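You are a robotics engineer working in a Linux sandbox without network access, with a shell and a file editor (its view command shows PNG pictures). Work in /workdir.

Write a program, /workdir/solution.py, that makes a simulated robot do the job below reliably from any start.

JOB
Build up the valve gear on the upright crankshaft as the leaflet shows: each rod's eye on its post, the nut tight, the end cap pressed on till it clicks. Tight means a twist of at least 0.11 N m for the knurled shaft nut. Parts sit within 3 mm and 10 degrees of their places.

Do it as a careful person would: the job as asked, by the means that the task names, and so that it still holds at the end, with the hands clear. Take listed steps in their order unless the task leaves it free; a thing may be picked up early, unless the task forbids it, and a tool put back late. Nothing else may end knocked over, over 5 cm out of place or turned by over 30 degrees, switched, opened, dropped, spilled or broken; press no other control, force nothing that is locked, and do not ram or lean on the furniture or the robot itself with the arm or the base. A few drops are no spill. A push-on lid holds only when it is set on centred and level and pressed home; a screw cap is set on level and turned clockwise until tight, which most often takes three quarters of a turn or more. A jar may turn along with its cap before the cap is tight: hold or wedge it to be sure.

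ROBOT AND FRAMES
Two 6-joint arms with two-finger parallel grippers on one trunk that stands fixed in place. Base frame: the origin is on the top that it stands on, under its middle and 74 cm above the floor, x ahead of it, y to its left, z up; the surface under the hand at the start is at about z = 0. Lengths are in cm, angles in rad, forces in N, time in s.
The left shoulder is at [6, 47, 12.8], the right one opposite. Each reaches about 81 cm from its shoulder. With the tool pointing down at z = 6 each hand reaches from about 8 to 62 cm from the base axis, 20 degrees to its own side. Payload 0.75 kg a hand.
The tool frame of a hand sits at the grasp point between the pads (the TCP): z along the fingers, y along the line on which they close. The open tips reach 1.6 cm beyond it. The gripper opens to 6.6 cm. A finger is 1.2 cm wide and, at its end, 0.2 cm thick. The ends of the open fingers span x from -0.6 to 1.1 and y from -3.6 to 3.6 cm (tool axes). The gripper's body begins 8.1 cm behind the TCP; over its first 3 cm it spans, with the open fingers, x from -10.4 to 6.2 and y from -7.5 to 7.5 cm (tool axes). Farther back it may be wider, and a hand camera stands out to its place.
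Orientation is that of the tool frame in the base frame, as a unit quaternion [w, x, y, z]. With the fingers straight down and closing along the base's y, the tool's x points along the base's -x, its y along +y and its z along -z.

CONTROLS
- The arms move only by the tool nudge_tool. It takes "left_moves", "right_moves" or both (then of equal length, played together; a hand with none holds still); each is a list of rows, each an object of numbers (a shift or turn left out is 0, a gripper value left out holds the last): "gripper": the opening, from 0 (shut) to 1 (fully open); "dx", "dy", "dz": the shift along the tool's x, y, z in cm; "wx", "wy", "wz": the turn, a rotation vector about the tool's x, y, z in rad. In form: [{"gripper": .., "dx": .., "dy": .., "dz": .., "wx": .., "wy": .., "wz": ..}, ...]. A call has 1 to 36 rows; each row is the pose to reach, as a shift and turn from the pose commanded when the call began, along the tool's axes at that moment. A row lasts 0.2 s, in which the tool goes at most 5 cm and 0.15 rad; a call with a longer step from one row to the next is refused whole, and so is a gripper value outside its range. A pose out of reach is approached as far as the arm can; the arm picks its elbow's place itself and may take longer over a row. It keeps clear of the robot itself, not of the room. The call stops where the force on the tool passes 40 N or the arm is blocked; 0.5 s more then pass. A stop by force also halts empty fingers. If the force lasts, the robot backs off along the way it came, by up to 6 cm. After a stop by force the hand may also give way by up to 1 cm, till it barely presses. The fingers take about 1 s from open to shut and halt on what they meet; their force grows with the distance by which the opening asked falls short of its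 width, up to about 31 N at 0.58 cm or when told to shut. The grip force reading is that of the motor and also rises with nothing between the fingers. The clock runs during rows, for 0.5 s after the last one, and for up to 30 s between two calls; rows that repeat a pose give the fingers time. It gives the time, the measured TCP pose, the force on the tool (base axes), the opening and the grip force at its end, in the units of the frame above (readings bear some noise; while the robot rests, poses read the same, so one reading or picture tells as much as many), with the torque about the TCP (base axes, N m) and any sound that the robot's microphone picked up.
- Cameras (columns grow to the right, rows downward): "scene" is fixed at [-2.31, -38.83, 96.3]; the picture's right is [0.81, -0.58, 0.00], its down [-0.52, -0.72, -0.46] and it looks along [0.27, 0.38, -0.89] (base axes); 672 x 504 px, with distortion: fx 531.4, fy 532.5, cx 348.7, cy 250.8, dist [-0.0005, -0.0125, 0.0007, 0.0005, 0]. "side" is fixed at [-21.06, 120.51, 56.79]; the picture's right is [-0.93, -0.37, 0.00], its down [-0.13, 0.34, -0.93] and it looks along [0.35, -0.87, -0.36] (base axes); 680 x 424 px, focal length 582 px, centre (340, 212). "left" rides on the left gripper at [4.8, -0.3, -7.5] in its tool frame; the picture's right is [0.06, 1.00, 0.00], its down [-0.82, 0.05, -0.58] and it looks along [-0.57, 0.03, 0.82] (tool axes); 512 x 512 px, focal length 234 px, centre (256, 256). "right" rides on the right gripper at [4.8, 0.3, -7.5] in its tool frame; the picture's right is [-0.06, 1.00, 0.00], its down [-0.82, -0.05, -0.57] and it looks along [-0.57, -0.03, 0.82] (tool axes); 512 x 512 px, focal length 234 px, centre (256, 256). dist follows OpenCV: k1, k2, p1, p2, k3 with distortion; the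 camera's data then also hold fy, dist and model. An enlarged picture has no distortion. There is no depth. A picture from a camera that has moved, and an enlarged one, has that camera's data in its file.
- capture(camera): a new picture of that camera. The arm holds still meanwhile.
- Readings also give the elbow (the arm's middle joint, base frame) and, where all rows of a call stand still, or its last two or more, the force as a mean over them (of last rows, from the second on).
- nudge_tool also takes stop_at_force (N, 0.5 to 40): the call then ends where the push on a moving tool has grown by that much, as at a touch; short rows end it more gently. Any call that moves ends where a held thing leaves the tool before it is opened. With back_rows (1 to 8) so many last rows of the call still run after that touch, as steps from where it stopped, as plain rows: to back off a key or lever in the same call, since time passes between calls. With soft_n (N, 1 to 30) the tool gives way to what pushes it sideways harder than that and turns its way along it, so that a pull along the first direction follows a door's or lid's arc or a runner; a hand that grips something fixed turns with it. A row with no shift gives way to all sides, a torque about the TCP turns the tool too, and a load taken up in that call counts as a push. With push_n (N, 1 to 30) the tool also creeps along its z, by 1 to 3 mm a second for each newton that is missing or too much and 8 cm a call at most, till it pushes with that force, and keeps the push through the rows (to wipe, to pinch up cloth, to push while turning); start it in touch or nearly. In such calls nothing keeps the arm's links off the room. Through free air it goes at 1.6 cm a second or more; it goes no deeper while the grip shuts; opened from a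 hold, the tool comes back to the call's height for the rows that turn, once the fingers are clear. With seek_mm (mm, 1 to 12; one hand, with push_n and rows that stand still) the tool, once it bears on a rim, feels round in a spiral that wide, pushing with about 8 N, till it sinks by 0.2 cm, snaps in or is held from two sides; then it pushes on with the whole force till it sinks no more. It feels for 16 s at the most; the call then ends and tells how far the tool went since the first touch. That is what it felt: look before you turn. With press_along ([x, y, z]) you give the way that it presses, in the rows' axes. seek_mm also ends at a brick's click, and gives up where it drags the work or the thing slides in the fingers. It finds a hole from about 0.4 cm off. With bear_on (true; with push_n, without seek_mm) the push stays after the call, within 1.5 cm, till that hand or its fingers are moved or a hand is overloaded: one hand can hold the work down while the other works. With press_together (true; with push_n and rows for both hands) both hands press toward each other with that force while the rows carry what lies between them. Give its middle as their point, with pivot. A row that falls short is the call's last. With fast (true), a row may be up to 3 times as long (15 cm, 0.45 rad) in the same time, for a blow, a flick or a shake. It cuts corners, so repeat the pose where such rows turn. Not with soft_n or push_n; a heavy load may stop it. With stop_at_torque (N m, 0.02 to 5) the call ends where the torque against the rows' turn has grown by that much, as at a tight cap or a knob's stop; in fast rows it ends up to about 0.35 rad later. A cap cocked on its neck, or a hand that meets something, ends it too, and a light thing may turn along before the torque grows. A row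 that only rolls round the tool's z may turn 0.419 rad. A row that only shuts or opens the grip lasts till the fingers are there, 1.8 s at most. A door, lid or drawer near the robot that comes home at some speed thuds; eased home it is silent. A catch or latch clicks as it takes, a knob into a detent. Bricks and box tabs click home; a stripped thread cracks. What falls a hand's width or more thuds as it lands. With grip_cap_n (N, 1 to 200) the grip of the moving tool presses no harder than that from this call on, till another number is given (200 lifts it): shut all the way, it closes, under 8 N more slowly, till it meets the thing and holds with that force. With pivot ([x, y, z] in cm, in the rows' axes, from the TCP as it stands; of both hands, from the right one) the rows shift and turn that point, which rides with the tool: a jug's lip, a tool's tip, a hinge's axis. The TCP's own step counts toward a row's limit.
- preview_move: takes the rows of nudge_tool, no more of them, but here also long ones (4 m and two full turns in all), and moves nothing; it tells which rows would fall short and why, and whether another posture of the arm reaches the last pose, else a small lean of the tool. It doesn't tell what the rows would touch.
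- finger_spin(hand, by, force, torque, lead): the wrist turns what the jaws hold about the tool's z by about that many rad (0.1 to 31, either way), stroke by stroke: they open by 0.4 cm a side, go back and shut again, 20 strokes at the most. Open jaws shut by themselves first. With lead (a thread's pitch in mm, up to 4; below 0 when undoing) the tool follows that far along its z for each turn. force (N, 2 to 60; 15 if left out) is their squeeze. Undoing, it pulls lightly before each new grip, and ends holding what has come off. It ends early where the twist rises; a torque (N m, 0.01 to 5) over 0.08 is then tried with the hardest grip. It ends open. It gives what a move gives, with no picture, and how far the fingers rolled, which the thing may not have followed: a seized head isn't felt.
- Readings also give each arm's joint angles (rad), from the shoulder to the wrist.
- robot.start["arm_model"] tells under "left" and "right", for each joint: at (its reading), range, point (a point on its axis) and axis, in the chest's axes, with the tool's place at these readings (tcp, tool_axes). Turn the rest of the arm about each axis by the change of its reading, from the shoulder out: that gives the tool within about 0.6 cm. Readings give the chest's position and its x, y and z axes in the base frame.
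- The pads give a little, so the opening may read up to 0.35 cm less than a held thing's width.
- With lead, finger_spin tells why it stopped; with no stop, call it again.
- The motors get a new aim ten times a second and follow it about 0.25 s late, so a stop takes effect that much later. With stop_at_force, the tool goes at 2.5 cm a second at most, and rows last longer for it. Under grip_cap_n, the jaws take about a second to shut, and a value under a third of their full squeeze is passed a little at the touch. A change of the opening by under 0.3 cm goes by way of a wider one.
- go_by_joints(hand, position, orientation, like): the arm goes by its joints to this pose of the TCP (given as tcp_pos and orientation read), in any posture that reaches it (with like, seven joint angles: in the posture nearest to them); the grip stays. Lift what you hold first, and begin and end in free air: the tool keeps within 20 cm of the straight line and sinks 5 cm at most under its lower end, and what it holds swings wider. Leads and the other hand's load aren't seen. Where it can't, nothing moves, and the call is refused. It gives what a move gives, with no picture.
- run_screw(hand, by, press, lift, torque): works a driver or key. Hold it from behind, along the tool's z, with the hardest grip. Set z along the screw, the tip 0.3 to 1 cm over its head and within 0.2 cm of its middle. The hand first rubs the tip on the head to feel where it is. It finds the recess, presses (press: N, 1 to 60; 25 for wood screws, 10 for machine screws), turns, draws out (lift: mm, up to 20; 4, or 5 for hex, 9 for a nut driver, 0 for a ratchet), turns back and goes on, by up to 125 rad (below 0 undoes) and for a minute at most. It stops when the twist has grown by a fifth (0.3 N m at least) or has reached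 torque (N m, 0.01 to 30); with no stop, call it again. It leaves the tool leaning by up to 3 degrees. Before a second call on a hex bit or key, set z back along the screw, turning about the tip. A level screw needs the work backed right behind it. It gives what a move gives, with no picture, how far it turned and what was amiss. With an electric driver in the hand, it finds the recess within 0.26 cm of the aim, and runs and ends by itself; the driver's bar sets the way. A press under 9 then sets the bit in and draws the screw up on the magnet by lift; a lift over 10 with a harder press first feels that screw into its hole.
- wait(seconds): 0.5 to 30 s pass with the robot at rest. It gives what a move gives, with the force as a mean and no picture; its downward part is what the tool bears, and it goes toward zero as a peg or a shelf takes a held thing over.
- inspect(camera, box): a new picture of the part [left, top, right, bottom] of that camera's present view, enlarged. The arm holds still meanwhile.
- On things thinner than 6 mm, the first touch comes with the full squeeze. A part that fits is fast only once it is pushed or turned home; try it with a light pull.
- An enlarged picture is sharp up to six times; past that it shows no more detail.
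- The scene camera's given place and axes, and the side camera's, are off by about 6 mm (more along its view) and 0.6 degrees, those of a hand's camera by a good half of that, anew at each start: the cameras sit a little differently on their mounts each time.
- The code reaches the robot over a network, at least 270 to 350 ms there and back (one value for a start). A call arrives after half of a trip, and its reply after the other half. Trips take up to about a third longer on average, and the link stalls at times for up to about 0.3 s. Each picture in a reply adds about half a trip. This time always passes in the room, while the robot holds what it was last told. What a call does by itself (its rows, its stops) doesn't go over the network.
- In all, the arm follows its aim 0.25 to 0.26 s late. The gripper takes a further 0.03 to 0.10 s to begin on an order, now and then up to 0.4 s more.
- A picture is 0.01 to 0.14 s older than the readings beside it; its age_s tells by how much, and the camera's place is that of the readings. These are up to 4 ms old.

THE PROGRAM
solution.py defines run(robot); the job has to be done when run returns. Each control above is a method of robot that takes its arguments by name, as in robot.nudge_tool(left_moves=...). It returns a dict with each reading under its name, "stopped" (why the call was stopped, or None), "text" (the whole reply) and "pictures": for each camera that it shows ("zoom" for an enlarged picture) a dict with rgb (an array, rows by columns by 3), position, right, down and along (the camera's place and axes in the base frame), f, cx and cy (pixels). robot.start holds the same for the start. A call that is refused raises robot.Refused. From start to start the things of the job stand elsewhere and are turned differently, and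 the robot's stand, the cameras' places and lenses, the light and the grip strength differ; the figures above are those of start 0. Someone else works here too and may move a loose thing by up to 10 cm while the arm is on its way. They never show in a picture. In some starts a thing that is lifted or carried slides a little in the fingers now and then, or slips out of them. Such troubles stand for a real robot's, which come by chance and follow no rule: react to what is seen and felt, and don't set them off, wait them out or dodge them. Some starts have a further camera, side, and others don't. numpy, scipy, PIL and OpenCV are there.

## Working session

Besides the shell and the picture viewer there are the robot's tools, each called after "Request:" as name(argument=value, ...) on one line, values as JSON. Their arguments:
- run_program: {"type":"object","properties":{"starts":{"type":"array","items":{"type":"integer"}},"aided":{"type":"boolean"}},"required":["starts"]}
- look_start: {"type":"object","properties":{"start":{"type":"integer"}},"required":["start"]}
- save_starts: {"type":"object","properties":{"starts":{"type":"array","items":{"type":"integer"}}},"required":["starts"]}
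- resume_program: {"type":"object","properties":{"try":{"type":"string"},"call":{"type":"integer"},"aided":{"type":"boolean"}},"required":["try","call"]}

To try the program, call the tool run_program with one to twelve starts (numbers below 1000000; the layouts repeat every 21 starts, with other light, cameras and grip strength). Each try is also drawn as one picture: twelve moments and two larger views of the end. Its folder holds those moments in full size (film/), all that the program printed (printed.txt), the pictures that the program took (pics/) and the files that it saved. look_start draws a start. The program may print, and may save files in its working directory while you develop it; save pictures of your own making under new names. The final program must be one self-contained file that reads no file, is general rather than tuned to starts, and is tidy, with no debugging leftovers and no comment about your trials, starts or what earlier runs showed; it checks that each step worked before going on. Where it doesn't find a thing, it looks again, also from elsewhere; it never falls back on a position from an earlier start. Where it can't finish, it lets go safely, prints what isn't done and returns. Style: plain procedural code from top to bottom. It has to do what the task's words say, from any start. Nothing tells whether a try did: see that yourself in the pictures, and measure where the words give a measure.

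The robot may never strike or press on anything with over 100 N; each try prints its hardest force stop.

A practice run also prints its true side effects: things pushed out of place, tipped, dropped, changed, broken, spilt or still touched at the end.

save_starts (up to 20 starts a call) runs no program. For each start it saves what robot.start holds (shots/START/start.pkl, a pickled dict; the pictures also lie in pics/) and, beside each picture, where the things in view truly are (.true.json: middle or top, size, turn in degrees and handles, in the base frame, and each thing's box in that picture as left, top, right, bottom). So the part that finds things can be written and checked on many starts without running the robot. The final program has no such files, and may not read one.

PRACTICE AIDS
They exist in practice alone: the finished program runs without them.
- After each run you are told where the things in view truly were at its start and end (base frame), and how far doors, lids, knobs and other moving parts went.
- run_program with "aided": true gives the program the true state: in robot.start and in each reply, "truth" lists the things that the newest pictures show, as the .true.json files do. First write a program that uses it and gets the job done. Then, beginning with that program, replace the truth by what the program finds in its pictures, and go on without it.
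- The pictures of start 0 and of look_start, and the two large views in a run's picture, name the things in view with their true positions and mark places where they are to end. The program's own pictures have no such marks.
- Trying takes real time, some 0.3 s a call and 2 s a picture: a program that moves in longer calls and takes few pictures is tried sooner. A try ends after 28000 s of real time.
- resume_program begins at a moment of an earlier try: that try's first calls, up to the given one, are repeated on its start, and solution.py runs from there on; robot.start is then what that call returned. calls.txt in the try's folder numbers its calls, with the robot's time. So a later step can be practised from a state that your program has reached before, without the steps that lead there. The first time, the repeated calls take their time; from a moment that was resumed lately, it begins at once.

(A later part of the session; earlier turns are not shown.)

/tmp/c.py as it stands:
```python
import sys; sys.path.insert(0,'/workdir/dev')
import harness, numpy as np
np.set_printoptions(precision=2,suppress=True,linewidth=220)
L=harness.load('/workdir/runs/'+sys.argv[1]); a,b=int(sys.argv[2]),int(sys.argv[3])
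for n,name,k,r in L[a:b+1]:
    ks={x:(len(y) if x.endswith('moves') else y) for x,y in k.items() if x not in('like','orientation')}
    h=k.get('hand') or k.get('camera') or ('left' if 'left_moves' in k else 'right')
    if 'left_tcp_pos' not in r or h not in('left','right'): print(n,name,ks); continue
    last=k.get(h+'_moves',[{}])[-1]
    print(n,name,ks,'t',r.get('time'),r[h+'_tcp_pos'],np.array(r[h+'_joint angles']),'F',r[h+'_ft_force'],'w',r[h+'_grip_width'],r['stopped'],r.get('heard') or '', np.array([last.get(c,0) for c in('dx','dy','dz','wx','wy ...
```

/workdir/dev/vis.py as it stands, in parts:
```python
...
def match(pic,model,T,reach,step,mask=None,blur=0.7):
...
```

View /tmp/a.png

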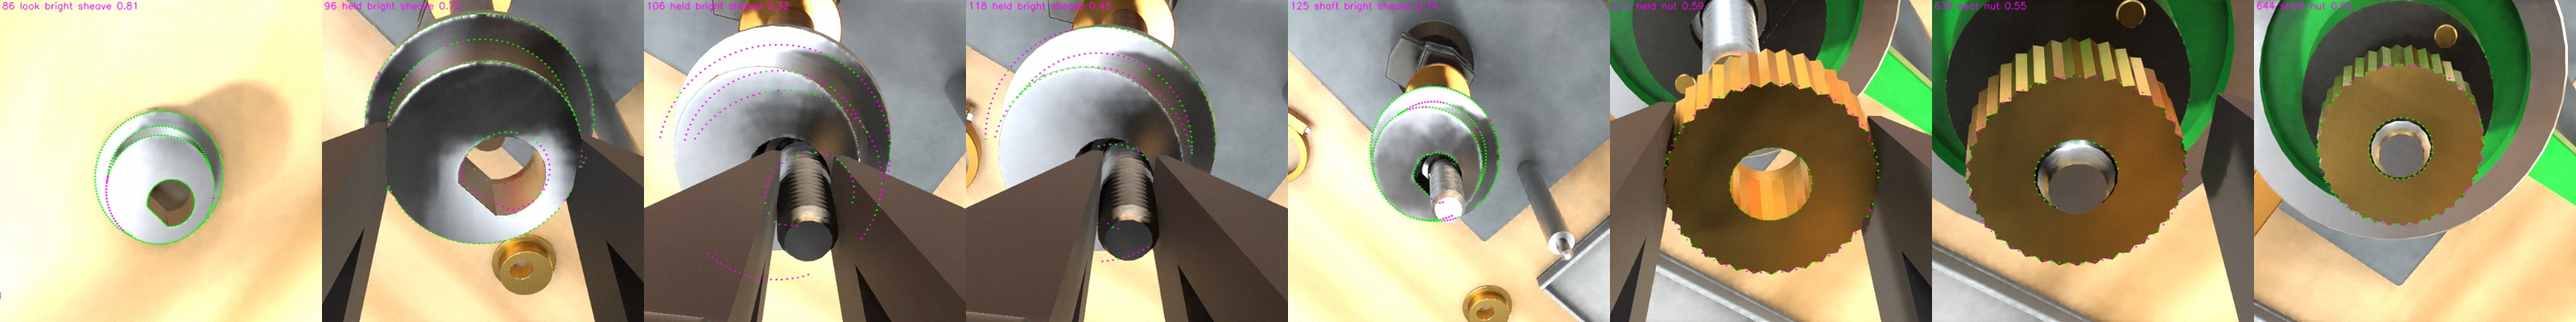

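```bash
cd /workdir; python3 /tmp/c.py 027_start50 90 121 | cut -c1-260; cat dev/src/b_arm.py
```

```text
90 nudge_tool {'left_moves': 3} t 193.3 [14.42, 29.73, 2.01] [ 1.12 -0.28  0.    2.64  0.    0.75 -0.01] F [-0.6, 3.4, 2.1] w 3.76 None  
91 nudge_tool {'left_moves': 3} t 194.7 [14.38, 29.71, 2.02] [ 1.12 -0.28  0.    2.63  0.    0.76 -0.01] F [0.6, -1.2, -5.2] w 3.76 None  
92 nudge_tool {'left_moves': 2} t 195.9 [14.37, 29.71, 2.04] [ 1.11 -0.28  0.    2.63  0.01  0.76 -0.02] F [-0.7, -1.6, -0.7] w 2.67 None  
93 nudge_tool {'left_moves': 6} t 197.9 [14.34, 29.69, 7.31] [ 1.12 -0.44  0.    2.54  0.01  1.   -0.01] F [0.8, 0.5, -6.2] w 2.67 None  
94 nudge_tool {'left_moves': 8} t 200.7 [15.93, 25.74, 21.63] [ 1.12 -0.41  0.    2.02  0.01  1.53 -0.01] F [-1.8, 3.9, -4.7] w 2.67 None  
95 nudge_tool {'left_moves': 12} t 204.0 [28.63, 9.5, 23.34] [ 1.03  0.26  0.    1.2   0.    1.66 -1.41] F [-4.9, 8.2, -4.3] w 2.67 None  
96 inspect {'camera': 'left', 'box': [216.24768491436333, 162.53926447266133, 326.80020060586213, 273.0917801641601]}
97 capture {'camera': 'left'}
98 nudge_tool {'left_moves': 4} t 206.9 [28.44, 9.38, 22.39] [ 1.03  0.27  0.    1.23 -0.    1.63 -1.67] F [6.0, -8.5, 2.3] w 2.67 None  
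99 nudge_tool {'left_moves': 9} t 209.6 [28.57, 9.19, 21.05] [ 1.03  0.29  0.    1.24 -0.    1.63 -1.67] F [-2.5, 3.0, 0.1] w 2.67 None  
100 nudge_tool {'left_moves': 4} t 211.3 [28.28, 9.31, 19.85] [ 1.03  0.26  0.    1.33  0.    1.53 -1.66] F [6.3, -9.4, 2.4] w 2.67 None  
101 nudge_tool {'left_moves': 3} t 212.8 [28.33, 9.33, 19.85] [ 1.03  0.26  0.    1.33  0.    1.53 -1.66] F [0.6, -0.9, 0.6] w 2.67 None  
102 nudge_tool {'left_moves': 3} t 214.3 [28.32, 9.38, 19.85] [ 1.03  0.26  0.    1.33  0.    1.53 -1.66] F [0.2, 0.3, -1.7] w 2.67 None  
103 nudge_tool {'left_moves': 7} t 216.5 [28.44, 9.32, 19.46] [ 1.03  0.27  0.    1.33  0.    1.54 -1.66] F [-4.6, 7.0, 9.1] w 2.67 None  
104 nudge_tool {'left_moves': 5} t 218.3 [28.43, 9.33, 19.44] [ 1.03  0.26  0.    1.33 -0.    1.53 -1.65] F [1.5, -2.0, 12.8] w 2.67 None  
105 nudge_tool {'left_moves': 4} t 220.0 [28.41, 9.31, 19.49] [ 1.03  0.27  0.    1.32 -0.    1.55 -1.64] F [-5.3, 10.1, -12.6] w 2.67 None  
106 inspect {'camera': 'left', 'box': [217.1374562354095, 155.6904189306499, 324.39184377260773, 262.94480646784814]}
107 nudge_tool {'left_moves': 3} t 222.1 [28.58, 9.12, 20.05] [ 1.03  0.26  0.    1.32 -0.    1.53 -1.66] F [8.4, -14.3, 2.6] w 0.73 None  
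108 nudge_tool {'left_moves': 3} t 223.6 [28.52, 9.12, 20.07] [ 1.03  0.26  0.    1.32  0.    1.53 -1.66] F [1.4, -2.3, -11.0] w 0.73 None  
109 nudge_tool {'left_moves': 3} t 225.1 [28.52, 9.09, 20.06] [ 1.03  0.27  0.    1.31  0.    1.54 -1.66] F [3.6, -7.1, -5.7] w 0.73 None  
110 nudge_tool {'left_moves': 3} t 226.5 [28.51, 9.1, 20.06] [ 1.03  0.27  0.    1.31  0.    1.55 -1.66] F [3.3, -4.9, -10.0] w 0.73 None  
111 nudge_tool {'left_moves': 3} t 228.0 [28.35, 9.18, 20.04] [ 1.03  0.27  0.    1.3   0.    1.56 -1.67] F [2.3, -3.2, -12.2] w 0.73 None  
112 nudge_tool {'left_moves': 3} t 229.4 [28.34, 9.18, 20.04] [ 1.04  0.27  0.    1.3  -0.    1.56 -1.67] F [3.6, -6.4, -6.1] w 0.73 None  
113 nudge_tool {'left_moves': 3} t 230.9 [28.33, 9.18, 20.03] [ 1.04  0.27  0.    1.3  -0.01  1.56 -1.67] F [0.3, -3.0, -11.1] w 0.73 None  
114 nudge_tool {'left_moves': 3} t 232.3 [28.3, 9.18, 20.04] [ 1.04  0.27  0.    1.3  -0.01  1.57 -1.67] F [3.3, -7.4, -9.9] w 0.73 None  
115 nudge_tool {'left_moves': 3} t 233.8 [28.26, 9.2, 20.04] [ 1.04  0.27  0.    1.3  -0.01  1.57 -1.67] F [3.0, -4.9, -9.9] w 0.73 None  
116 nudge_tool {'left_moves': 8} t 236.2 [28.27, 9.19, 20.02] [ 1.04  0.28  0.    1.29 -0.01  1.58 -1.67] F [-7.3, 11.5, 9.7] w 0.73 None  
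117 nudge_tool {'left_moves': 4} t 237.9 [28.27, 9.19, 20.04] [ 1.04  0.28  0.    1.28 -0.01  1.59 -1.67] F [-5.5, 8.4, -16.0] w 0.76 None  
118 inspect {'camera': 'left', 'box': [217.13745623540956, 155.69041893065003, 324.3918437726078, 262.94480646784825]}
119 nudge_tool {'left_moves': 6} t 240.5 [28.27, 9.18, 20.03] [ 1.04  0.29  0.    1.28 -0.01  1.59 -1.67] F [0.7, 1.5, -2.8] w 0.76 None  
120 nudge_tool {'left_moves': 2, 'grip_cap_n': 200} t 241.8 [28.33, 9.21, 20.06] [ 1.04  0.29  0.    1.28 -0.01  1.59 -1.67] F [0.2, -0.1, -0.2] w 3.86 None  
121 nudge_tool {'left_moves': 5} t 243.6 [28.36, 9.21, 24.23] [ 1.04  0.3   0.    1.13 -0.02  1.73 -1.67] F [-4.7, 8.5, -5.4] w 3.86 None  

# ---------------------------------------------------------------- the arms

SIDE = {"left": 1, "right": -1}
SHOULDER = {hand: np.array([6.0, 47.0 * SIDE[hand], 12.8]) for hand in HANDS}
UPPER_ARM, ELBOW_SET, FOREARM, WRIST_TO_TCP = np.hypot(30, 6), np.arctan2(6, 30), 30.0, 19.97
JOINT_LOW = np.array([-2.9, -1.7, 0.45, -1.5, 0.2, -2.93])
JOINT_HIGH = np.array([2.9, 1.1, 2.98, 1.5, 2.08, 2.93])
FRICTION = np.array([1.7, 11, 7.7, 4, 4.7, 4]) / 1000
SAG = np.array([0, 14.4, 7.9, 0, 0, 0]) / 1000
MOUNT = {"left": to_pose([4.78, -0.294, -7.37, -0.4899, -0.4606, 1.4596]),
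         "right": to_pose([4.80, 0.297, -7.37, -0.4682, -0.4977, 1.5748])}
TIP = 1.6
PINCH = np.array([0.3, 0, 1.55])
FULL_OPENING = 6.6


def links(hand, q):
    """Tool pose, elbow and wrist at the joint angles q."""
    s = SIDE[hand]
    R = about_z(-s * q[0]) @ about_y(q[1])
    elbow = SHOULDER[hand] + R @ [6, 0, 30]
    R = R @ about_y(q[2])
    wrist = elbow + R[:, 2] * FOREARM
    R = R @ about_z(-s * q[3]) @ about_y(q[4]) @ about_z(-s * q[5])
    return pose(wrist + R[:, 2] * WRIST_TO_TCP, R), elbow, wrist


def joints(hand, T):
    """Joint angles for a tool pose, with the elbow up; the arm is straight where it falls short."""
    s = SIDE[hand]
    w = T[:3, 3] - T[:3, 2] * WRIST_TO_TCP - SHOULDER[hand]
    waist = np.arctan2(w[1], w[0])
    bend = np.arccos(np.clip((w @ w - UPPER_ARM ** 2 - FOREARM ** 2) / (2 * UPPER_ARM * FOREARM), -1, 1))
    lift = np.arctan2(norm(w[:2]), w[2]) - np.arctan2(FOREARM * np.sin(bend), UPPER_ARM + FOREARM * np.cos(bend))
    M = (about_z(waist) @ about_y(lift + bend)).T @ T[:3, :3]
    return np.array([-s * waist, lift - ELBOW_SET, bend + ELBOW_SET, -s * np.arctan2(M[1, 2], M[0, 2]),
                     np.arccos(np.clip(M[2, 2], -1, 1)), -s * np.arctan2(M[2, 1], -M[2, 0])])


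def solve(hand, T):
    """The joint readings at which the tool truly has the pose T, or None if it is out of reach."""
    true = joints(hand, T)
    q = true - state[hand]["errors"][:6]
    if true[2] < ELBOW_SET + 0.1 or (q < JOINT_LOW).any() or (q > JOINT_HIGH).any():
        return None
    return q


def tool_pose(hand, q=None):
    return links(hand, (state[hand]["q"] if q is None else q) + state[hand]["errors"][:6])[0]


def camera_mount(hand):
    return to_pose(state[hand]["errors"][6:]) @ MOUNT[hand]


def camera_pose(hand, q=None):
    return tool_pose(hand, q) @ camera_mount(hand)


def outward(hand, point):
    way = np.r_[np.asarray(point, float)[:2] - SHOULDER[hand][:2], 0]
    return way / norm(way)


def hand_down(hand, place, yaw, lean=0.0):
    """Fingers down, the camera's side toward yaw, the tips swung away from the shoulder by lean."""
    swing = turn(lean * np.cross(outward(hand, place), UP))
    return pose(place, swing @ about_z(yaw) @ HEAD_DOWN)


def take_readings(reply):
    state["reply"] = reply
    state["clicked"] |= any(sound in str(reply.get("heard")) for sound in ("snap", "click"))
    for hand in HANDS:
        w, x, y, z = reply[hand + "_orientation"]
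        T = pose(reply[hand + "_tcp_pos"], Rotation.from_quat([x, y, z, w]).as_matrix())
        state[hand].update(read=T, q=joints(hand, T), width=reply[hand + "_grip_width"])


def begin(robot):
    state.clear()
    state.update(robot=robot, built=0, sightings=[], clutter=np.zeros((0, 2)), loose=[], hunches=[], doubted=[], shunned=[],
                 leads=[], mishap=False, carrier=None, turned=0.0, clicked=False, dice=np.random.default_rng(1))
    for hand in HANDS:
        state[hand] = {"errors": np.zeros(12), "sag": SAG.copy(), "holds": None, "held": np.eye(4), "opening": FULL_OPENING,
                       "shut": False, "adrift": False, "bias": np.zeros(3),
                       "lens": {key: robot.start["pictures"][hand][key] for key in ("f", "cx", "cy")}}
    take_readings(robot.start)
    for hand in HANDS:
        state[hand].update(aim=state[hand]["q"], first=state[hand]["q"])


def relaxed(hand):
    """The aim at which no joint leans against its friction."""
    return state[hand]["q"] - state[hand]["sag"]


def check_stop(hand):
    """Ends the step if a move was cut short or the arm met something; the robot's aim is then no longer the one noted here."""
    why = state["reply"]["stopped"] or next((key for key in state["reply"] if "out of reach" in key or "leant on" in key), None)
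    state[hand]["adrift"] = bool(why)
    if why:
        state[hand]["aim"] = relaxed(hand)
        raise Trouble("the %s arm was stopped: %s" % (hand, why))


def command(hand, aims, opening=None, **options):
    """Plays joint aims as rows."""
    arm = state[hand]
    arm["shut"] = arm["shut"] if opening is None else opening == 0
    while aims:
        batch, aims = aims[:36], aims[36:]
        origin = inv(links(hand, arm["aim"])[0])
        rows = [dict(zip(("dx", "dy", "dz", "wx", "wy", "wz"), to_vector(origin @ links(hand, q)[0]).tolist()))
                for q in batch]
        if opening is not None:
            rows[0]["gripper"] = float(np.clip(opening / FULL_OPENING, 0, 1))
        reply = state["robot"].nudge_tool(**{hand + "_moves": rows}, **options)
        take_readings(reply)
        arm["aim"] = batch[-1]
        check_stop(hand)


def subdivide(hand, path, speed):
    """Cuts a joint path into steps that one row each can make."""
    out = []
    for a, b in zip(path, path[1:]):
        marks = [links(hand, a + (b - a) * t)[0] for t in np.linspace(0, 1, 9)]
        steps = np.array([to_vector(inv(A) @ B) for A, B in zip(marks, marks[1:])])
        count = int(np.ceil(8 * max(norm(steps[:, :3], axis=1).max() / speed, norm(steps[:, 3:], axis=1).max() / 0.14)))
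        out += [a + (b - a) * (i + 1) / max(count, 1) for i in range(max(count, 1))]
    return out


def follow(hand, path, speed=4.5, opening=None, free=True, rest=1, **options):
    """Moves through joint readings; each joint is aimed past its goal by what friction and sag will hold back."""
    arm = state[hand]
    start, last, way, aims = arm["q"], arm["q"], np.zeros(6), [arm["aim"]]
    for q in path:
        moving = abs(q - last) > 0.001
        way, last = np.where(moving, np.sign(q - last), way), np.where(moving, q, last)
        if len(aims) == 1:
            aims.append(relaxed(hand) + way * FRICTION)
        aims.append(last - arm["sag"] + way * FRICTION)
    command(hand, subdivide(hand, aims, speed) + aims[-1:] * rest, opening, **options)
    if free:
        arm["sag"] = np.clip(arm["sag"] + 0.3 * (abs(last - start) > 0.012) * (arm["q"] - last), SAG - 0.02, SAG + 0.02)


def swing(hand, q):
    """Goes joint by joint to the readings q."""
    arm = state[hand]
    aim = np.clip(q - arm["sag"] + np.sign(q - arm["q"]) * FRICTION, JOINT_LOW - 0.03, JOINT_HIGH + 0.03)
    T = links(hand, aim)[0]
    try:
        take_readings(state["robot"].go_by_joints(hand=hand, position=T[:3, 3].tolist(), like=np.insert(aim, 2, 0).tolist(),
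                                                  orientation=np.roll(Rotation.from_matrix(T[:3, :3]).as_quat(), 1).tolist()))
    except state["robot"].Refused as refusal:
        print('REFUSED',refusal)
        follow(hand, [q])
    else:
        arm["aim"] = aim
        check_stop(hand)


def straight(hand, start, goal, step=2.0):
    """Joint readings along the straight way between two tool poses, or None if that way is out of reach."""
    change = to_vector(inv(start) @ goal)
    count = int(np.ceil(max(norm(change[:3]) / step, norm(change[3:]) / 0.13, 1)))
    path = [solve(hand, between(start, goal, (i + 1) / count)) for i in range(count)]
    if path[-1] is None or sum(q is None for q in path) > 2:
        return None
    path = [q for q in path if q is not None]
    return None if any(abs(a[5] - b[5]) > 1 for a, b in zip([joints(hand, start)] + path, path)) else path


def slide(hand, goal, speed=2.0, **options):
    path = straight(hand, tool_pose(hand), goal, speed * 0.7)
    if path is None:
        raise Trouble("a place is out of reach")
    follow(hand, path, speed, **options)


def trimmed(hand, goal, held):
    """Joint readings that bring what rides on the tool to the place and heading of goal, by shoulder and wrist alone."""
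    def miss(q):
        T = tool_pose(hand, q) @ held
        return np.r_[(T - goal)[:3, 3], wrap(heading(T) - heading(goal))]

    q, free = state[hand]["q"].copy(), [1, 3, 4, 5]
    for _ in range(3):
        J = np.array([(miss(q + 1e-5 * np.eye(6)[i]) - miss(q)) / 1e-5 for i in free]).T
        q[free] -= np.linalg.solve(J, miss(q))
    return q


def home_in(hand, goal, held, across, height, yaw, tries=6):
    """Corrects, joint by joint, what is off by more than these tolerances; a joint that sticks is aimed farther."""
    more, tolerance = np.zeros(6), np.array([1, height / 42, 1, across / 21, across / 21, yaw])
    for _ in range(tries):
        now = state[hand]["q"]
        miss = trimmed(hand, goal, held) - now
        miss[abs(miss) < tolerance] = 0
        if not miss.any():
            break
        more = np.where(more * miss > 0, more, 0)
        follow(hand, [now + miss + more], 1.0, free=False)
        more += 0.004 * np.sign(miss) * (abs(state[hand]["q"] - now) < 0.5 * abs(miss))


def roll(hand, by, step=0.4, **options):
    """Turns the tool about its z, clockwise from above, as far as the wrist allows; returns how far."""
    arm, sign = state[hand], -SIDE[hand]
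    before = arm["q"][5]
    by = sign * (np.clip(arm["aim"][5] + sign * by, JOINT_LOW[5] + 0.05, JOINT_HIGH[5] - 0.05) - arm["aim"][5])
    rows = [{"wz": float(a)} for a in np.linspace(0, by, int(abs(by) / step) + 2)[1:]]
    take_readings(state["robot"].nudge_tool(**{hand + "_moves": rows}, **options))
    arm["aim"] = arm["aim"] + sign * by * np.eye(6)[5]
    check_stop(hand)
    return sign * (arm["q"][5] - before)


def twist(hand):
    return -state[hand]["read"][:3, 2] @ state["reply"][hand + "_torque"]


def grip(hand, opening, rows=2, **options):
    command(hand, [relaxed(hand)] * rows, opening, **options)
```

```bash
cd /workdir; cat dev/src/h_handle.py
```

```text
# ---------------------------------------------------------------- picking up and putting down

HOVER, DRAG = 5.0, 6.5
OVER_STUD = STUD_TOP + 1.9
PITCH_RANGE = (-0.71, 0.8)


def is_tumbled(name, T):
    """Whether a round part is tipped too far to be gripped where it is when upright."""
    return name in TUMBLED and tilt(T) > 0.8


def opening_for(name, T=np.eye(4)):
    """How far the fingers open for a part; for a tumbled one, wide enough for its flange."""
    return min((2 * PARTS[name]["radius"] if is_tumbled(name, T) else PARTS[name]["width"]) + 1.0, FULL_OPENING)


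def held_pose(hand, q=None):
    return tool_pose(hand, q) @ state[hand]["held"]


def at_height(T, z):
    return shifted(T, UP * (z - T[2, 3]))


def eased(hand, T, held, most=0.16):
    """Joint readings that hold a part at T, tipped away from the shoulder no more than the arm's reach requires."""
    for lean in np.arange(0, most + 0.001, 0.02):
        R = turn(lean * np.cross(outward(hand, T[:3, 3]), UP))
        q = solve(hand, pose(T[:3, 3], R @ T[:3, :3]) @ inv(held))
        if q is not None:
            return q
    return None


def delivery(hand, index, held):
    """The pose in which the hand can set a part that it holds this way on its seat, or None."""
    name, seat = STEPS[index]
    seat = state["stand"] @ seat
    if not PARTS[name]["keyed"]:
        way = -outward(hand, seat[:3, 3])
        seat = seat @ upright(0, 0, 0, np.arctan2(way[1], way[0]) - heading(seat @ inv(held)))
    rod = PARTS[name]["length"] > 0
    level_from = seat[2, 3] + 2 if rod else max(seat[2, 3], SHOULDER_TOP) + 0.5
    path = [eased(hand, seat, held, 0), eased(hand, at_height(seat, level_from), held, 0.04),
            eased(hand, at_height(seat, OVER_STUD), held)]
    if any(q is None or abs(q[5]) > JOINT_HIGH[5] - 0.08 for q in path) or rod and held[0, 0] < 0:
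        return None
    return seat


def column_is_clear(hand, T, opening):
    """Whether the tool can go straight between T and its hovering place above."""
    path = []
    for rise in (HOVER, HOVER / 2, 0, -0.4):
        path.append(solve(hand, shifted(T, UP * rise)))
        if path[-1] is None or abs(path[-1][5]) > JOINT_HIGH[5] - 0.04 or abs(path[-1][5] - path[0][5]) > 1:
            return False
    return all(clearance(hand, q, opening) > 0.6 for q in path[:3])


def pitched(yaw, pitch):
    """The hand's orientation with the camera's side toward yaw and lowered by pitch."""
    return about_z(yaw) @ about_y(pitch) @ HEAD_DOWN


def levelling_pitch(held):
    """The hand's pitch at which a part that it holds this way is upright."""
    return np.arctan2(-held[0, 2], -held[2, 2])


def pinch_point(name, T):
    """Where the fingertips close on a part; on a tumbled one, under the middle of its widest disc that is off the floor."""
    if not is_tumbled(name, T):
        return apply(T, (*PARTS[name]["centre"], PARTS[name]["tips"]))
    floor = lowest_point(name, T)
    discs = [(shape[2], apply(T, (*shape[:2], (low + high) / 2))) for shape, low, high, _ in TUMBLED[name]["solids"]]
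    point = max(discs, key=lambda d: (d[1][2] > floor + 0.4, d[0]))[1]
    return np.r_[point[:2], max(point[2] - 0.55, floor + 0.3)]


def grasp_pose(point, R, opening):
    """A leaning hand pinches near the lower corner of its pads, high enough for both fingertips to clear the table."""
    corner = 0.7 * np.clip(R[2, 0], -0.55, 0.55)
    rise = (0.46 - abs(corner)) * abs(R[2, 0]) + max(0, (opening / 2 + 0.1) * abs(R[2, 1]) - 0.2)
    return pose(point + UP * rise - R @ (PINCH - (corner, 0, 0)), R)


def finger_gaps(goal, opening, points):
    """How far points lie from the open fingers and the space between them."""
    x, y, z = (apply(inv(goal), points) - PINCH).T
    return np.max([abs(x) - 0.46 + 0.3 * z, abs(y) - opening / 2 - 0.4 + 0.44 * z, z], axis=0)


def grips(hand, item, level_only=False):
    """Tool poses in which the hand can take a loose part, each with its cost, the best first."""
    name, T = item["name"], item["pose"]
    point, opening, found = pinch_point(name, T), opening_for(name, T), []
    others = [outline_points(other["name"], other["pose"]) for other in state["loose"] if not overlap(other, item)]
    solid = np.vstack([item.get("rims", np.zeros((0, 3))), *others])
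    solid = solid[norm(solid - point, axis=1) < 7]
    vague = state["clutter"][norm(state["clutter"] - point[:2], axis=1) < 6]
    vague = vague[gap_to_part(name, T, vague) > 0.35]
    vague = np.c_[vague, np.full(len(vague), point[2] + 0.4)]
    inward = np.angle(-outward(hand, point)[:2] @ [1, 1j])
    yaws = heading(T) + np.array([0, np.pi]) if PARTS[name]["length"] else inward + np.radians(np.arange(0, 360, 6))
    turns = [(pitched(yaw, 0), along) for yaw in yaws for along in (0, -0.2, 0.2)]
    if not level_only:
        turns += [(hand_down(hand, point, yaw, lean)[:3, :3], 0) for lean in np.arange(-5, 5) * 0.15 if lean for yaw in yaws]
        turns += [(pitched(yaw, pitch), 0) for pitch in (-0.7, -0.6, -0.45, -0.25, 0.25, 0.45, 0.6, 0.7) for yaw in yaws]
    back = shifted(tool_pose(hand), -UP * HOVER)
    for R, along in turns:
        if max(abs(R[2, 1]), abs(R[:, 1] @ T[:3, 2])) > min(0.6 / PARTS[name]["width"], 0.42):
            continue
        goal = grasp_pose(point + along * R[:, 0], R, opening)
        gap = finger_gaps(goal, opening, solid).min(initial=1)
        cost = 6 / (1 + np.exp((gap - 0.1) / 0.08)) + 4 * max(-gap, 0) + 2 * abs(along)
        cost += np.exp(-(np.maximum(finger_gaps(goal, opening, vague), 0) / 0.3) ** 2).sum() / (45 if item["sure"] else 15)
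        cost += sum(4 * (old[:3, 1] @ R[:, 1]) ** 8 for old in state["shunned"] if norm((old - goal)[:2, 3]) < 2)
        pitch = levelling_pitch(R.T @ T[:3, :3])
        cost += 3 * np.arccos(min(-R[2, 2], 1)) + 8 * abs(pitch - np.clip(pitch, *PITCH_RANGE)) + 10 * abs(R[:, 1] @ T[:3, 2])
        cost += 0.15 * abs(wrap(heading(R) - inward))
        cost -= 0.5 * item.get("looks", 0) * (norm((back - goal)[:3, 3]) < 3 and np.trace(back[:3, :3].T @ R) > 2.98)
        found.append((cost, goal))
    return ((cost, goal) for cost, goal in sorted(found, key=lambda f: f[0]) if column_is_clear(hand, goal, opening))


def direct_grips(item, index):
    """For each hand that can take a part straight to its seat, the cost and tool pose of its best grip."""
    for hand in HANDS if item["name"] == STEPS[index][0] and tilt(item["pose"]) == 0 else ():
        far = norm((state["stand"][:3, 3] - SHOULDER[hand])[:2])
        for cost, goal in grips(hand, item, True) if far < 59 else ():
            if delivery(hand, index, inv(goal) @ item["pose"]) is not None:
                yield cost + 0.25 * max(far - 50, 0), hand, goal
                break


def hooks(hand, item):
    """Tool poses that put the shut fingertips into a rod's ring, each with its cost."""
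    for yaw, pitch, _ in grid(np.radians(np.arange(0, 360, 10)), [0, 0.25, -0.25, 0.5, -0.5, 0.7, -0.7], [0]):
        R = pitched(yaw, pitch)
        goal = grasp_pose(item["pose"][:3, 3] + UP * 0.2 + 0.6 * R[:, 2] * (1 - UP), R, 0)
        if column_is_clear(hand, goal, 0) and column_is_clear(hand, dragged(hand, goal), 0):
            yield abs(pitch) - 0.3 * min(clearance(hand, solve(hand, goal)), 2.5), goal


def dragged(hand, T):
    return shifted(T, -DRAG * outward(hand, T[:3, 3]))


def best_grip(item, index):
    """The hand and tool pose for a loose part, and what they do with it: "put on", "set down" or "drag". Or None."""
    found = [(*option, "put on") for option in direct_grips(item, index)]
    found += [(cost + 3, hand, goal, "set down") for hand in HANDS for cost, goal in islice(grips(hand, item), 1)]
    if not found and PARTS[item["name"]]["length"]:
        found = [(cost, hand, goal, "drag") for hand in HANDS for cost, goal in hooks(hand, item)]
    return min(found, key=lambda f: f[0])[1:] if found else None


def rod_slope(picture, camera, covered, name, T):
    """The pose of a rod near T that may lie with one end, or both, on something."""
    slopes = ((0, 0), (0, -0.17), (0, -0.33), (1.2, 0), (1.2, 0.17), (2.0, 0.28))
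    guesses = [upright(*T[:2, 3], floor_under(T[:3, 3])[2] + rise, heading(T)) @ pose(R=about_y(slope)) for rise, slope in slopes]
    fits = [measure(picture, camera, name, guess, 2.0, np.radians([-4, 0, 4]), (0.3, 0.3, 0.3, 0.1, 0.1, 0.1), covered)[0]
            for guess in guesses]
    return max(fits, key=lambda T: likeness(picture, camera, name, T, covered))


def closer_sighting(picture, camera, covered, item):
    """Measures a loose part in a picture from close by; returns the new sighting, or None if it is not there.
    Once something has gone amiss, the part may lie in any posture."""
    name, T, is_rod = item["name"], item["pose"], PARTS[item["name"]]["length"] > 0
    if state["mishap"] and not is_rod:
        T, share = posture_of(picture, camera, covered, name, floor_under(middle(name, T)), max(2.0, 1.2 * PARTS[name]["radius"]))
        note('posture',name,picture,inv(camera)@T,share,'%.2f'%tilt(T),model=TUMBLED[name],covered=covered)
        if tilt(T) > 0.12:
            share -= 0.15 * (not has_own_colour(picture, camera, name, T))
            as_before = norm(middle(name, T) - middle(name, item["pose"])) < 1.2 and abs(T[:3, 2] @ item["pose"][:3, 2]) > 0.96
            least = 0.18 if as_before else PARTS[name]["least"] - 0.12
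            return {"name": name, "pose": T, "score": share + 0.2, "sure": True} if share > least else None
        T = pose(middle(name, T) - middle(name, np.eye(4)))
    prior, turns = (0.3, 0.3, 0.3, 0.01, 0.01, 0.1), np.radians(np.arange(0, 360, 4 if is_rod else 10))
    T = measure(picture, camera, name, T, 2.0, turns, prior, covered)[0]
    if state["mishap"] and is_rod:
        T = rod_slope(picture, camera, covered, name, T)
    if name in SHEAVES:
        other = named_by_flat(picture, camera, {"name": name, "pose": T})
        name = other["name"]
        T = measure(picture, camera, name, other["pose"], 0.3, [0], prior, covered)[0]
    match = likeness(picture, camera, name, T, covered)
    note('look',name,picture,inv(camera)@T,match,to_vector(inv(item["pose"])@T),covered=covered)
    T = T if is_rod and tilt(T) > 0.07 else upright(*T[:3, 3], heading(T))
    return {"name": name, "pose": T, "score": match + PARTS[name]["lead"], "sure": True} if match > 0.42 else None


def give_up(item):
    forget(item)
    state["doubted"].append(item)


def look_at_part(hand, item):
    """Puts a sighting from close by in place of an earlier one, and returns it; None if the part is not there."""
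    name, camera, covered = item["name"], camera_pose(hand), behind_work(hand)
    centre, half = middle(name, item["pose"]), min(PARTS[name]["radius"] + 2.2, 5)
    picture = photograph(hand, np.vstack([around(centre, half), outline_points(name, item["pose"])]), 1.05)
    note_clutter(picture, camera, covered, centre, half + 1)
    seen = closer_sighting(picture, camera, covered, item)
    if seen is None:
        print('GONE',name,centre,item['score'])
        give_up(item)
        if item["score"] > 0.55:
            plan_search(centre)
        return None
    forget(item)
    seen["looks"] = item.get("looks", 0) + 1
    if name in TUMBLED:
        seen["rims"] = np.vstack([item.get("rims", np.zeros((0, 3))), rims_beside(picture, camera, covered, seen["name"], seen["pose"])])
    state["loose"] = [other for other in state["loose"] if not overlap(other, seen)] + [seen]
    state["hunches"] = [other for other in state["hunches"] if other["name"] != seen["name"]]
    return seen


def look_at_held(hand, on_stand=False):
    """Measures how the part sits in the fingers and notes it. Returns whether it is seen there."""
    name, guess, camera = state[hand]["holds"], held_pose(hand), camera_pose(hand)
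    picture, covered = photograph(hand, outline_points(name, guess), 1.25), behind_fingers(hand)
    if on_stand:
        covered = behind(bare_stand(), inv(camera) @ state["stand"], covered)
    turns = np.radians(np.arange(-20, 21, 4) if on_stand or PARTS[name]["length"] else np.arange(0, 360, 10))
    T, score = measure(picture, camera, name, guess, 0.8, turns, (0.3, 0.3, 0.3, 0.1, 0.1, 0.1), covered)
    note('held',name,picture,inv(camera)@T,score,to_vector(inv(guess)@T),covered=covered)
    if score > PARTS[name]["least"]:
        state[hand]["held"] = inv(tool_pose(hand)) @ T
    return score > PARTS[name]["least"]


def fingers_hold(hand, name, tumbled=False):
    if tumbled:
        return any(-0.35 < state[hand]["width"] - 2 * shape[2] < 0.03 for shape, *_ in TUMBLED[name]["solids"])
    return -0.35 < state[hand]["width"] - PARTS[name]["width"] < 0.12


def reach_down(hand, goal, level):
    """Lowers the open fingers to a grasp, keeping the point level in its place; returns whether they get all the way."""
    slide(hand, shifted(goal, UP * 1.7), opening=state[hand]["opening"])
    home_in(hand, shifted(level, UP * 1.7), inv(goal) @ level, 0.2, 0.6, 0.06)
    for height in (0.7, 0):
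        slide(hand, shifted(goal, UP * height), 1.0)
        if (tool_pose(hand) - goal)[2, 3] > height + 0.3 and state["reply"][hand + "_ft_force"][2] > 12:
            return False
    home_in(hand, level, inv(goal) @ level, 0.12, 0.12, 0.03, 4)
    return (tool_pose(hand) - goal)[2, 3] < 0.3


def take(hand, item, goal):
    """Grips a loose part and lifts it; returns whether the grip is as planned. Where the fingertips land on something
    a second time, the part may be lying on that, and they close just above it."""
    name, T, item["looks"] = item["name"], item["pose"], 0
    again = any(norm((old - goal)[:2, 3]) < 2 for old in state["shunned"])
    state[hand]["opening"] = opening_for(name, T)
    state["shunned"].append(goal)
    down = reach_down(hand, goal, upright(*pinch_point(name, T)))
    print('at grasp',(tool_pose(hand)-goal)[:3,3],down)
    if not (down or again):
        raise Trouble("a fingertip lands on something beside the %s" % name)
    if not down:
        slide(hand, shifted(tool_pose(hand), UP * 0.1), 0.5, free=False)
    grip(hand, 0)
    print('width',state[hand]['width'],state['reply'][hand+'_grasp_force'])
    forget(item)
    if not fingers_hold(hand, name, is_tumbled(name, T)):
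        state["doubted"] += [item] * (down and state[hand]["width"] > 0.9)
        plan_search(middle(name, T))
        raise Trouble("the fingers did not close on the %s" % name)
    state["shunned"].pop()
    state[hand].update(holds=name, held=inv(goal if down else between(goal, tool_pose(hand), 0.5)) @ T)
    state["clutter"] = state["clutter"][gap_to_part(name, T, state["clutter"]) > 0.6]
    slide(hand, shifted(goal, UP * HOVER))
    return down


def drag(hand, item, goal):
    """Hooks a rod that no grip reaches by its ring, and draws it nearer."""
    forget(item)
    plan_search(middle(item["name"], dragged(hand, item["pose"])))
    state[hand]["opening"] = 0
    grip(hand, 0)
    if reach_down(hand, goal, upright(*item["pose"][:3, 3])):
        slide(hand, dragged(hand, goal), 1.0, free=False)
    slide(hand, shifted(tool_pose(hand), UP * HOVER))


def open_fingers(hand):
    state[hand]["holds"] = None
    grip(hand, max(state[hand]["opening"], state[hand]["width"] + 0.6), grip_cap_n=200)


def free_spots(shape):
    """Poses on the bare table or a tray's floor that leave room round these points (x, y), the roomiest and handiest first."""
    taken = cKDTree(np.vstack([state["clutter"], apply(state["stand"], grid(np.arange(-5, 8), np.arange(-9, 10), [0]))[:, :2],
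                               *[outline_points(item["name"], item["pose"])[:, :2] for item in state["loose"]]]))
    spots = [upright(x, y, 0, yaw) for x, y, yaw in grid(np.arange(10, 47, 2.0), np.arange(-36, 37, 2.0), np.arange(12) * np.pi / 6)]
    rooms = [taken.query(np.vstack([apply(T, shape), T[:3, 3]])[:, :2], distance_upper_bound=3)[0].min() for T in spots]
    costs = [np.hypot(T[0, 3] - 14, T[1, 3]) / 10 - min(room, 2.5) for T, room in zip(spots, rooms)]
    return [spots[i] for i in np.argsort(costs) if rooms[i] > 0.8]


def release_pose(hand):
    """The tool pose over the origin that holds its part on the table, as nearly upright as the hand's body allows."""
    name, held = state[hand]["holds"], state[hand]["held"]
    T = pose(R=pitched(0, np.clip(levelling_pitch(held), *PITCH_RANGE)))
    lowest = min(lowest_point(name, T @ held), apply(T, PINCH)[2] - 0.2 - 0.2 * abs(T[2, 0]))
    return shifted(T, -np.r_[middle(name, T @ held)[:2], lowest])


def toppling_poses(release, held):
    """Tool poses that draw a part standing on its edge back and down, so that it turns upright between the fingertips,
    and the grasp from the other side by which one that stays on its side can be turned further."""
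    way, sink = np.sign(levelling_pitch(held)), apply(release, PINCH)[2] - 0.4
    return ([shifted(release, (way * back, 0, -min(depth, sink))) for back, depth in ((0.8, 0.35), (1.6, 0.7), (2.4, 1.4))],
            [grasp_pose(np.array([way * 1.5, 0, 0.4]), pitched(0, -0.7 * way), 0)])


def set_down(hand, index):
    """Puts the held part where a hand can take it on to its seat.
    One that the hand cannot turn upright is stood on its edge and, lightly held, toppled the rest of the way."""
    name, opening = state[hand]["holds"], state[hand]["opening"]
    stays = abs(levelling_pitch(state[hand]["held"])) < 0.75 and look_at_held(hand)
    release, held = release_pose(hand), state[hand]["held"]
    drawn, regrasp = toppling_poses(release, held) if name in TUMBLED and tilt(release @ held) > 0.3 else ([], [])
    shape = [p for T in (release, *drawn) for p in (*outline_points(name, T @ held), *apply(T, finger_points(opening)[::8]))]
    for spot in free_spots(np.array(shape)):
        goal, T = spot @ release, spot @ release @ held
        landed = {"name": name, "pose": upright(*T[:2, 3], 0.2, heading(T)), "score": 2, "sure": True, "stray": True}
        if (all(column_is_clear(hand, spot @ end, opening) for end in (release, *drawn[-1:], *regrasp))
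                and (not stays or any(direct_grips(landed, index)))
                and route(hand, state[hand]["q"], solve(hand, shifted(goal, UP * HOVER)))):
            break
    else:
        raise Trouble("there is no free place for the %s" % name)
    state["clutter"] = np.vstack([state["clutter"], around(spot[:3, 3], 1.5)[:, :2]])
    travel(hand, solve(hand, shifted(goal, UP * HOVER)))
    slide(hand, shifted(goal, UP * 1.2), free=False)
    slide(hand, shifted(goal, -UP * 0.35), 0.8, free=False)
    print('set down',name,'%.2f %.2f'%(levelling_pitch(held),tilt(T)),goal[:3,3],(tool_pose(hand)-goal)[:3,3],stays)
    if (tool_pose(hand) - goal)[2, 3] > 0.9:
        raise Trouble("something lies where the %s was to go" % name)
    state[hand]["holds"] = None
    if stays:
        state["loose"].append(landed)
    else:
        plan_search(spot[:3, 3])
    for end in drawn:
        slide(hand, spot @ end, 0.6, free=False, grip_cap_n=4)
        print('drawn',(tool_pose(hand)-spot@end)[:3,3],state['reply'][hand+'_ft_force'],state[hand]['width'],state['reply'][hand+'_grasp_force'],where(name))
    open_fingers(hand)
    slide(hand, shifted(spot @ (release, *drawn)[-1], UP * HOVER))


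def hover_over(index):
    """Brings a hand over the part of a step and measures it.
    Returns the sighting, the hand, its grasp and what that is good for."""
    name, item = STEPS[index][0], None
    for _ in range(25):
        seen = item is not None and may_be(item, name)
        item = item if seen else find(name)
        choice = best_grip(item, index)
        if choice is None:
            print('UNREACHABLE',item['name'],item['pose'][:3,3])
            give_up(item)
            item = None
            continue
        hand, goal, _ = choice
        change = to_vector(inv(tool_pose(hand)) @ shifted(goal, UP * HOVER))
        if seen and norm(change[:3]) < 3 and norm(change[3:]) < 0.5:
            return item, *choice
        make_way(hand)
        if state[hand]["width"] < min(opening_for(name, item["pose"]) + 2, FULL_OPENING) - 0.3:
            grip(hand, FULL_OPENING)
        state["shunned"].append(goal)
        travel(hand, solve(hand, shifted(goal, UP * HOVER)))
        state["shunned"].pop()
        item = look_at_part(hand, item)
    raise Trouble("there is no way to take the %s" % name)


def fetch(index):
    """Takes up the part of a step so that it can be put on; returns the hand that holds it."""
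    for _ in range(8):
        item, hand, goal, purpose = hover_over(index)
        print('take',item['name'],hand,purpose,item['pose'][:3,3],'tilt %.2f lean %.2f'%(tilt(item['pose']),np.arccos(-goal[2,2])),'gap %.2f'%finger_gaps(goal,opening_for(item['name'],item['pose']),item.get('rims',np.zeros((0,3)))).min(initial=1),where(item['name']) if state['mishap'] else '')
        if purpose == "drag":
            drag(hand, item, goal)
        elif take(hand, item, goal) and purpose == "put on":
            return hand
        else:
            set_down(hand, index)
    raise Trouble("the %s cannot be brought within reach" % STEPS[index][0])
```

```bash
cd /workdir; cat > /tmp/st.py <<'E'
import re,glob,numpy as np,collections
seat=collections.defaultdict(list)
for d in sorted(glob.glob('runs/02[4-7]_start*')):
    try: L=open(d+'/out.txt').read().splitlines()
    except: continue
    st=[]
    for l in L:
        m=re.match(r'\[\d+\] stand  (\S+) \[(.*?)\]',l)
        if m: st.append([float(m[1])]+[float(x) for x in m[2].split()])
        m=re.match(r'\[\d+\] seat (.*?) (\d\.\d+) \[(.*?)\]',l)
        if m: seat[m[1]].append([float(m[2])]+[float(x) for x in m[3].split()])
        if re.match(r'\[\d+\] shaft ',l): print('   ',d[5:],l[:170])
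    if st:
        st=np.array(st); r=np.hypot(st[:,1],st[:,2])
        print(d[5:],len(st),'score min %.2f'%st[:,0].min(),'mean',st[:,1:3].mean(0).round(2),'max r %.2f'%r.max(),'yaw max %.3f'%abs(st[:,6]).max())
for k,v in seat.items():
    v=np.array(v); print(k,len(v),'score',np.percentile(v[:,0],[0,5,50]).round(2),'lat',np.percentile(np.hypot(v[:,1],v[:,2]),[50,95,100]).round(2),'z',np.percentile(v[:,3],[0,5,95,100]).round(2),'yaw',np.percentile(abs(v[:,6]),[50,95,100]).round(3))
E
python3 /tmp/st.py
```

```text
024_start218 20 score min 0.82 mean [ 0.02 -0.04] max r 0.14 yaw max 0.004
024_start219 19 score min 0.77 mean [ 0.01 -0.02] max r 0.15 yaw max 0.004
024_start220 10 score min 0.79 mean [-0.02  0.03] max r 0.08 yaw max 0.004
024_start221 18 score min 0.79 mean [-0.02 -0.07] max r 0.19 yaw max 0.004
024_start222 17 score min 0.82 mean [ 0.04 -0.05] max r 0.18 yaw max 0.004
024_start223 21 score min 0.80 mean [-0.02 -0.02] max r 0.14 yaw max 0.004
024_start28 15 score min 0.78 mean [-0.01 -0.03] max r 0.14 yaw max 0.003
    024_start305 [91] shaft bush 0.75 (array([-0.023,  0.103,  0.24 ,  0.017,  0.003,  0.   ]), [0.74, 0.75, 0.24, 0.27], [([24.0, 9.5, 8.6], -117.0, 0)])
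    024_start305 [119] shaft bright sheave 0.43 (array([-0.283, -0.141,  0.076,  0.031,  0.066,  1.557]), [0.43, 0.42, 0.24, 0.23], [([27.7, 13.5, 2.0], -10.0, 180)])
    024_start305 [203] shaft bronze rod 0.83 (array([ 0.059, -0.005, -0.028, -0.003, -0.032,  0.004]), [0.83, 0.82, 0.32, 0.31], [([13.5, 26.1, 0.5], 174.0, 0), ([24.0, 12.9, 9.9], 90.0, 
    024_start305 [247] shaft black sheave 0.80 (array([ 0.004,  0.043,  6.351,  0.207, -0.054, -0.008]), [0.39, 0.39, 0.8, 0.38], [([24.0, 9.0, 17.3], -90.0, 13)])
    024_start305 [338] shaft collar 0.73 (array([ 0.034, -0.055,  0.078,  0.017, -0.011, -0.001]), [0.72, 0.73, 0.26, 0.29], [([24.0, 9.5, 12.2], -167.0, 0), ([30.0, -9.1, 1.0], -136.0, 0
    024_start305 [390] shaft brass sheave 0.79 (array([ 0.057,  0.051, -0.126,  0.003,  0.01 , -0.079]), [0.79, 0.47, 0.35, 0.26], [([24.4, 9.5, 13.3], -90.0, 0)])
    024_start305 [473] shaft collar 0.71 (array([ 0.05 , -0.078, -0.129, -0.005, -0.001, -0.002]), [0.71, 0.71, 0.38, 0.27], [([24.0, 9.5, 12.2], -167.0, 0), ([24.0, 9.5, 14.5], -83.0, 0)
    024_start305 [522] shaft flywheel 0.84 (array([-0.028, -0.106, -0.249, -0.01 ,  0.001,  0.   ]), [0.84, 0.43, 0.32, 0.31], [([24.0, 9.5, 15.7], -91.0, 0)])
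    024_start305 [551] shaft coupling 0.84 (array([-0.012,  0.118, -0.067,  0.012, -0.006,  0.022]), [0.84, 0.45, 0.84, 0.33], [([24.0, 9.5, 16.9], -89.0, 0)])
024_start305 24 score min 0.77 mean [ 0.   -0.01] max r 0.27 yaw max 0.006
    024_start307 [125] shaft bright sheave 0.79 (array([-0.023,  0.127,  7.866, -0.101, -0.067, -0.648]), [0.47, 0.45, 0.79, 0.41], [([29.1, 10.0, 17.7], -127.0, 7)])
    024_start307 [194] shaft black sheave 0.58 (array([ 0.366,  0.131,  0.032, -0.012,  0.036, -2.449]), [0.58, 0.58, 0.24, 0.23], [([33.0, 3.0, 2.0], 115.0, 180)])
    024_start307 [358] shaft collar 0.70 (array([-0.019,  0.031,  0.153,  0.016,  0.009,  0.   ]), [0.7, 0.7, 0.39, 0.34], [([43.8, -0.1, 0.6], -117.0, 0), ([29.0, 9.5, 12.2], 52.0, 0)])
    024_start307 [415] shaft brass sheave 0.75 (array([0.038, 0.004, 0.006, 0.001, 0.005, 0.021]), [0.75, 0.54, 0.46, 0.32], [([29.4, 9.5, 13.3], -88.0, 0)])
    024_start307 [445] shaft green rod 0.77 (array([ 0.074,  0.092,  0.045, -0.01 , -0.01 , -0.008]), [0.77, 0.77, 0.34, 0.27], [([31.7, 9.6, 13.4], 0.0, 0)])
    024_start307 [494] shaft collar 0.76 (array([ 0.053, -0.027,  2.727,  0.128,  0.142, -0.002]), [0.46, 0.51, 0.76, 0.42], [([29.1, 9.5, 17.3], -59.0, 12), ([29.0, 9.5, 12.2], 51.0, 0)]
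    024_start307 [505] shaft collar 0.72 (array([ 0.076, -0.082, -0.119, -0.015, -0.004, -0.004]), [0.72, 0.7, 0.45, 0.33], [([29.0, 9.5, 14.5], -56.0, 0), ([29.0, 9.5, 12.2], 51.0, 0)])
    024_start307 [552] shaft flywheel 0.37 (array([-0.616, -0.314,  0.705,  0.109, -0.07 , -3.123]), [0.36, 0.37, 0.36, 0.34], [([37.1, -2.9, 1.5], 28.0, 162)])
    024_start307 [644] shaft coupling 0.76 (array([-0.018,  0.035, -0.106, -0.019,  0.019, -3.035]), [0.76, 0.59, 0.55, 0.45], [([29.0, 9.5, 16.9], -92.0, 0)])
    024_start307 [712] shaft nut 0.50 (array([-0.489,  0.962,  1.349,  0.098,  0.018,  0.001]), [0.49, 0.5, 0.42], [([21.2, 9.1, 0.6], 131.0, 180)])
024_start307 27 score min 0.75 mean [ 0.02 -0.01] max r 0.13 yaw max 0.007
024_start31 13 score min 0.84 mean [-0.02  0.05] max r 0.11 yaw max 0.004
024_start35 13 score min 0.82 mean [-0.01 -0.01] max r 0.10 yaw max 0.003
024_start39 5 score min 0.81 mean [ 0.03 -0.06] max r 0.11 yaw max 0.003
    027_start39 [465] shaft coupling 0.84 (array([-0.006, -0.066,  0.042,  0.003, -0.004, -0.083]), [0.84, 0.53, 0.84, 0.38], '')
027_start39 14 score min 0.81 mean [ 0.   -0.06] max r 0.16 yaw max 0.002
027_start46 13 score min 0.79 mean [-0.01 -0.01] max r 0.23 yaw max 0.005
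027_start47 1 score min 0.81 mean [-0.03 -0.07] max r 0.08 yaw max 0.002
027_start48 15 score min 0.82 mean [-0.03 -0.06] max r 0.11 yaw max 0.003
027_start49 15 score min 0.81 mean [-0.01 -0.01] max r 0.24 yaw max 0.004
    027_start50 [125] shaft bright sheave 0.74 (array([-0.274,  0.062,  7.566, -0.208, -0.061,  0.011]), [0.49, 0.48, 0.74, 0.32], '')
    027_start50 [244] shaft bronze rod 0.83 (array([ 0.114,  0.336,  0.028,  0.008, -0.022, -0.022]), [0.82, 0.83, 0.44, 0.32], '')
    027_start50 [282] shaft bronze rod 0.84 (array([ 0.082,  0.247,  0.073, -0.012, -0.044, -0.013]), [0.84, 0.84, 0.36, 0.34], '')
    027_start50 [644] shaft nut 0.62 (array([-0.357,  0.139,  0.978,  0.008,  0.048,  0.001]), [0.61, 0.62, 0.44], '')
027_start50 20 score min 0.77 mean [-0.25  0.05] max r 0.37 yaw max 0.026
027_start51 14 score min 0.81 mean [-0.04 -0.02] max r 0.17 yaw max 0.003
027_start52 13 score min 0.79 mean [-0.    0.09] max r 0.16 yaw max 0.004
027_start53 15 score min 0.84 mean [-0.01 -0.07] max r 0.24 yaw max 0.003
027_start54 13 score min 0.84 mean [ 0.02 -0.02] max r 0.12 yaw max 0.008
027_start55 15 score min 0.83 mean [ 0.01 -0.01] max r 0.12 yaw max 0.003
027_start56 14 score min 0.83 mean [0.   0.01] max r 0.12 yaw max 0.003
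bush 23 score [0.75 0.8  0.83] lat [0.04 0.09 0.1 ] z [-0.16 -0.1   0.02  0.04] yaw [0.001 0.002 0.002]
bright sheave 23 score [0.76 0.77 0.81] lat [0.06 0.09 0.29] z [-0.18 -0.14 -0.02  0.01] yaw [0.019 0.074 0.092]
bronze rod 45 score [0.74 0.75 0.8 ] lat [0.05 0.25 0.32] z [-0.13 -0.09  0.06  0.07] yaw [0.003 0.012 0.022]
black sheave 23 score [0.8  0.8  0.83] lat [0.05 0.12 0.29] z [-0.2  -0.14  0.    0.  ] yaw [0.008 0.032 0.038]
collar 39 score [0.79 0.8  0.82] lat [0.07 0.16 0.24] z [-0.22 -0.17 -0.04  0.  ] yaw [0.    0.002 0.002]
brass sheave 20 score [0.77 0.77 0.82] lat [0.05 0.19 0.3 ] z [-0.2  -0.15 -0.01  0.  ] yaw [0.008 0.023 0.027]
green rod 20 score [0.69 0.7  0.74] lat [0.05 0.15 0.2 ] z [-0.16 -0.16  0.02  0.04] yaw [0.002 0.006 0.008]
flywheel 19 score [0.79 0.81 0.83] lat [0.06 0.15 0.26] z [-0.2  -0.19 -0.05 -0.03] yaw [0.008 0.034 0.041]
coupling 17 score [0.8  0.82 0.83] lat [0.04 0.14 0.25] z [-0.14 -0.11 -0.    0.  ] yaw [0.003 0.009 0.015]
nut 37 score [0.48 0.51 0.54] lat [0.06 0.12 0.36] z [-0.09 -0.04  0.16  0.22] yaw [0.    0.001 0.001]
cap 15 score [0.75 0.77 0.79] lat [0.07 0.11 0.13] z [-0.02 -0.01  0.1   0.12] yaw [0.001 0.003 0.007]
```

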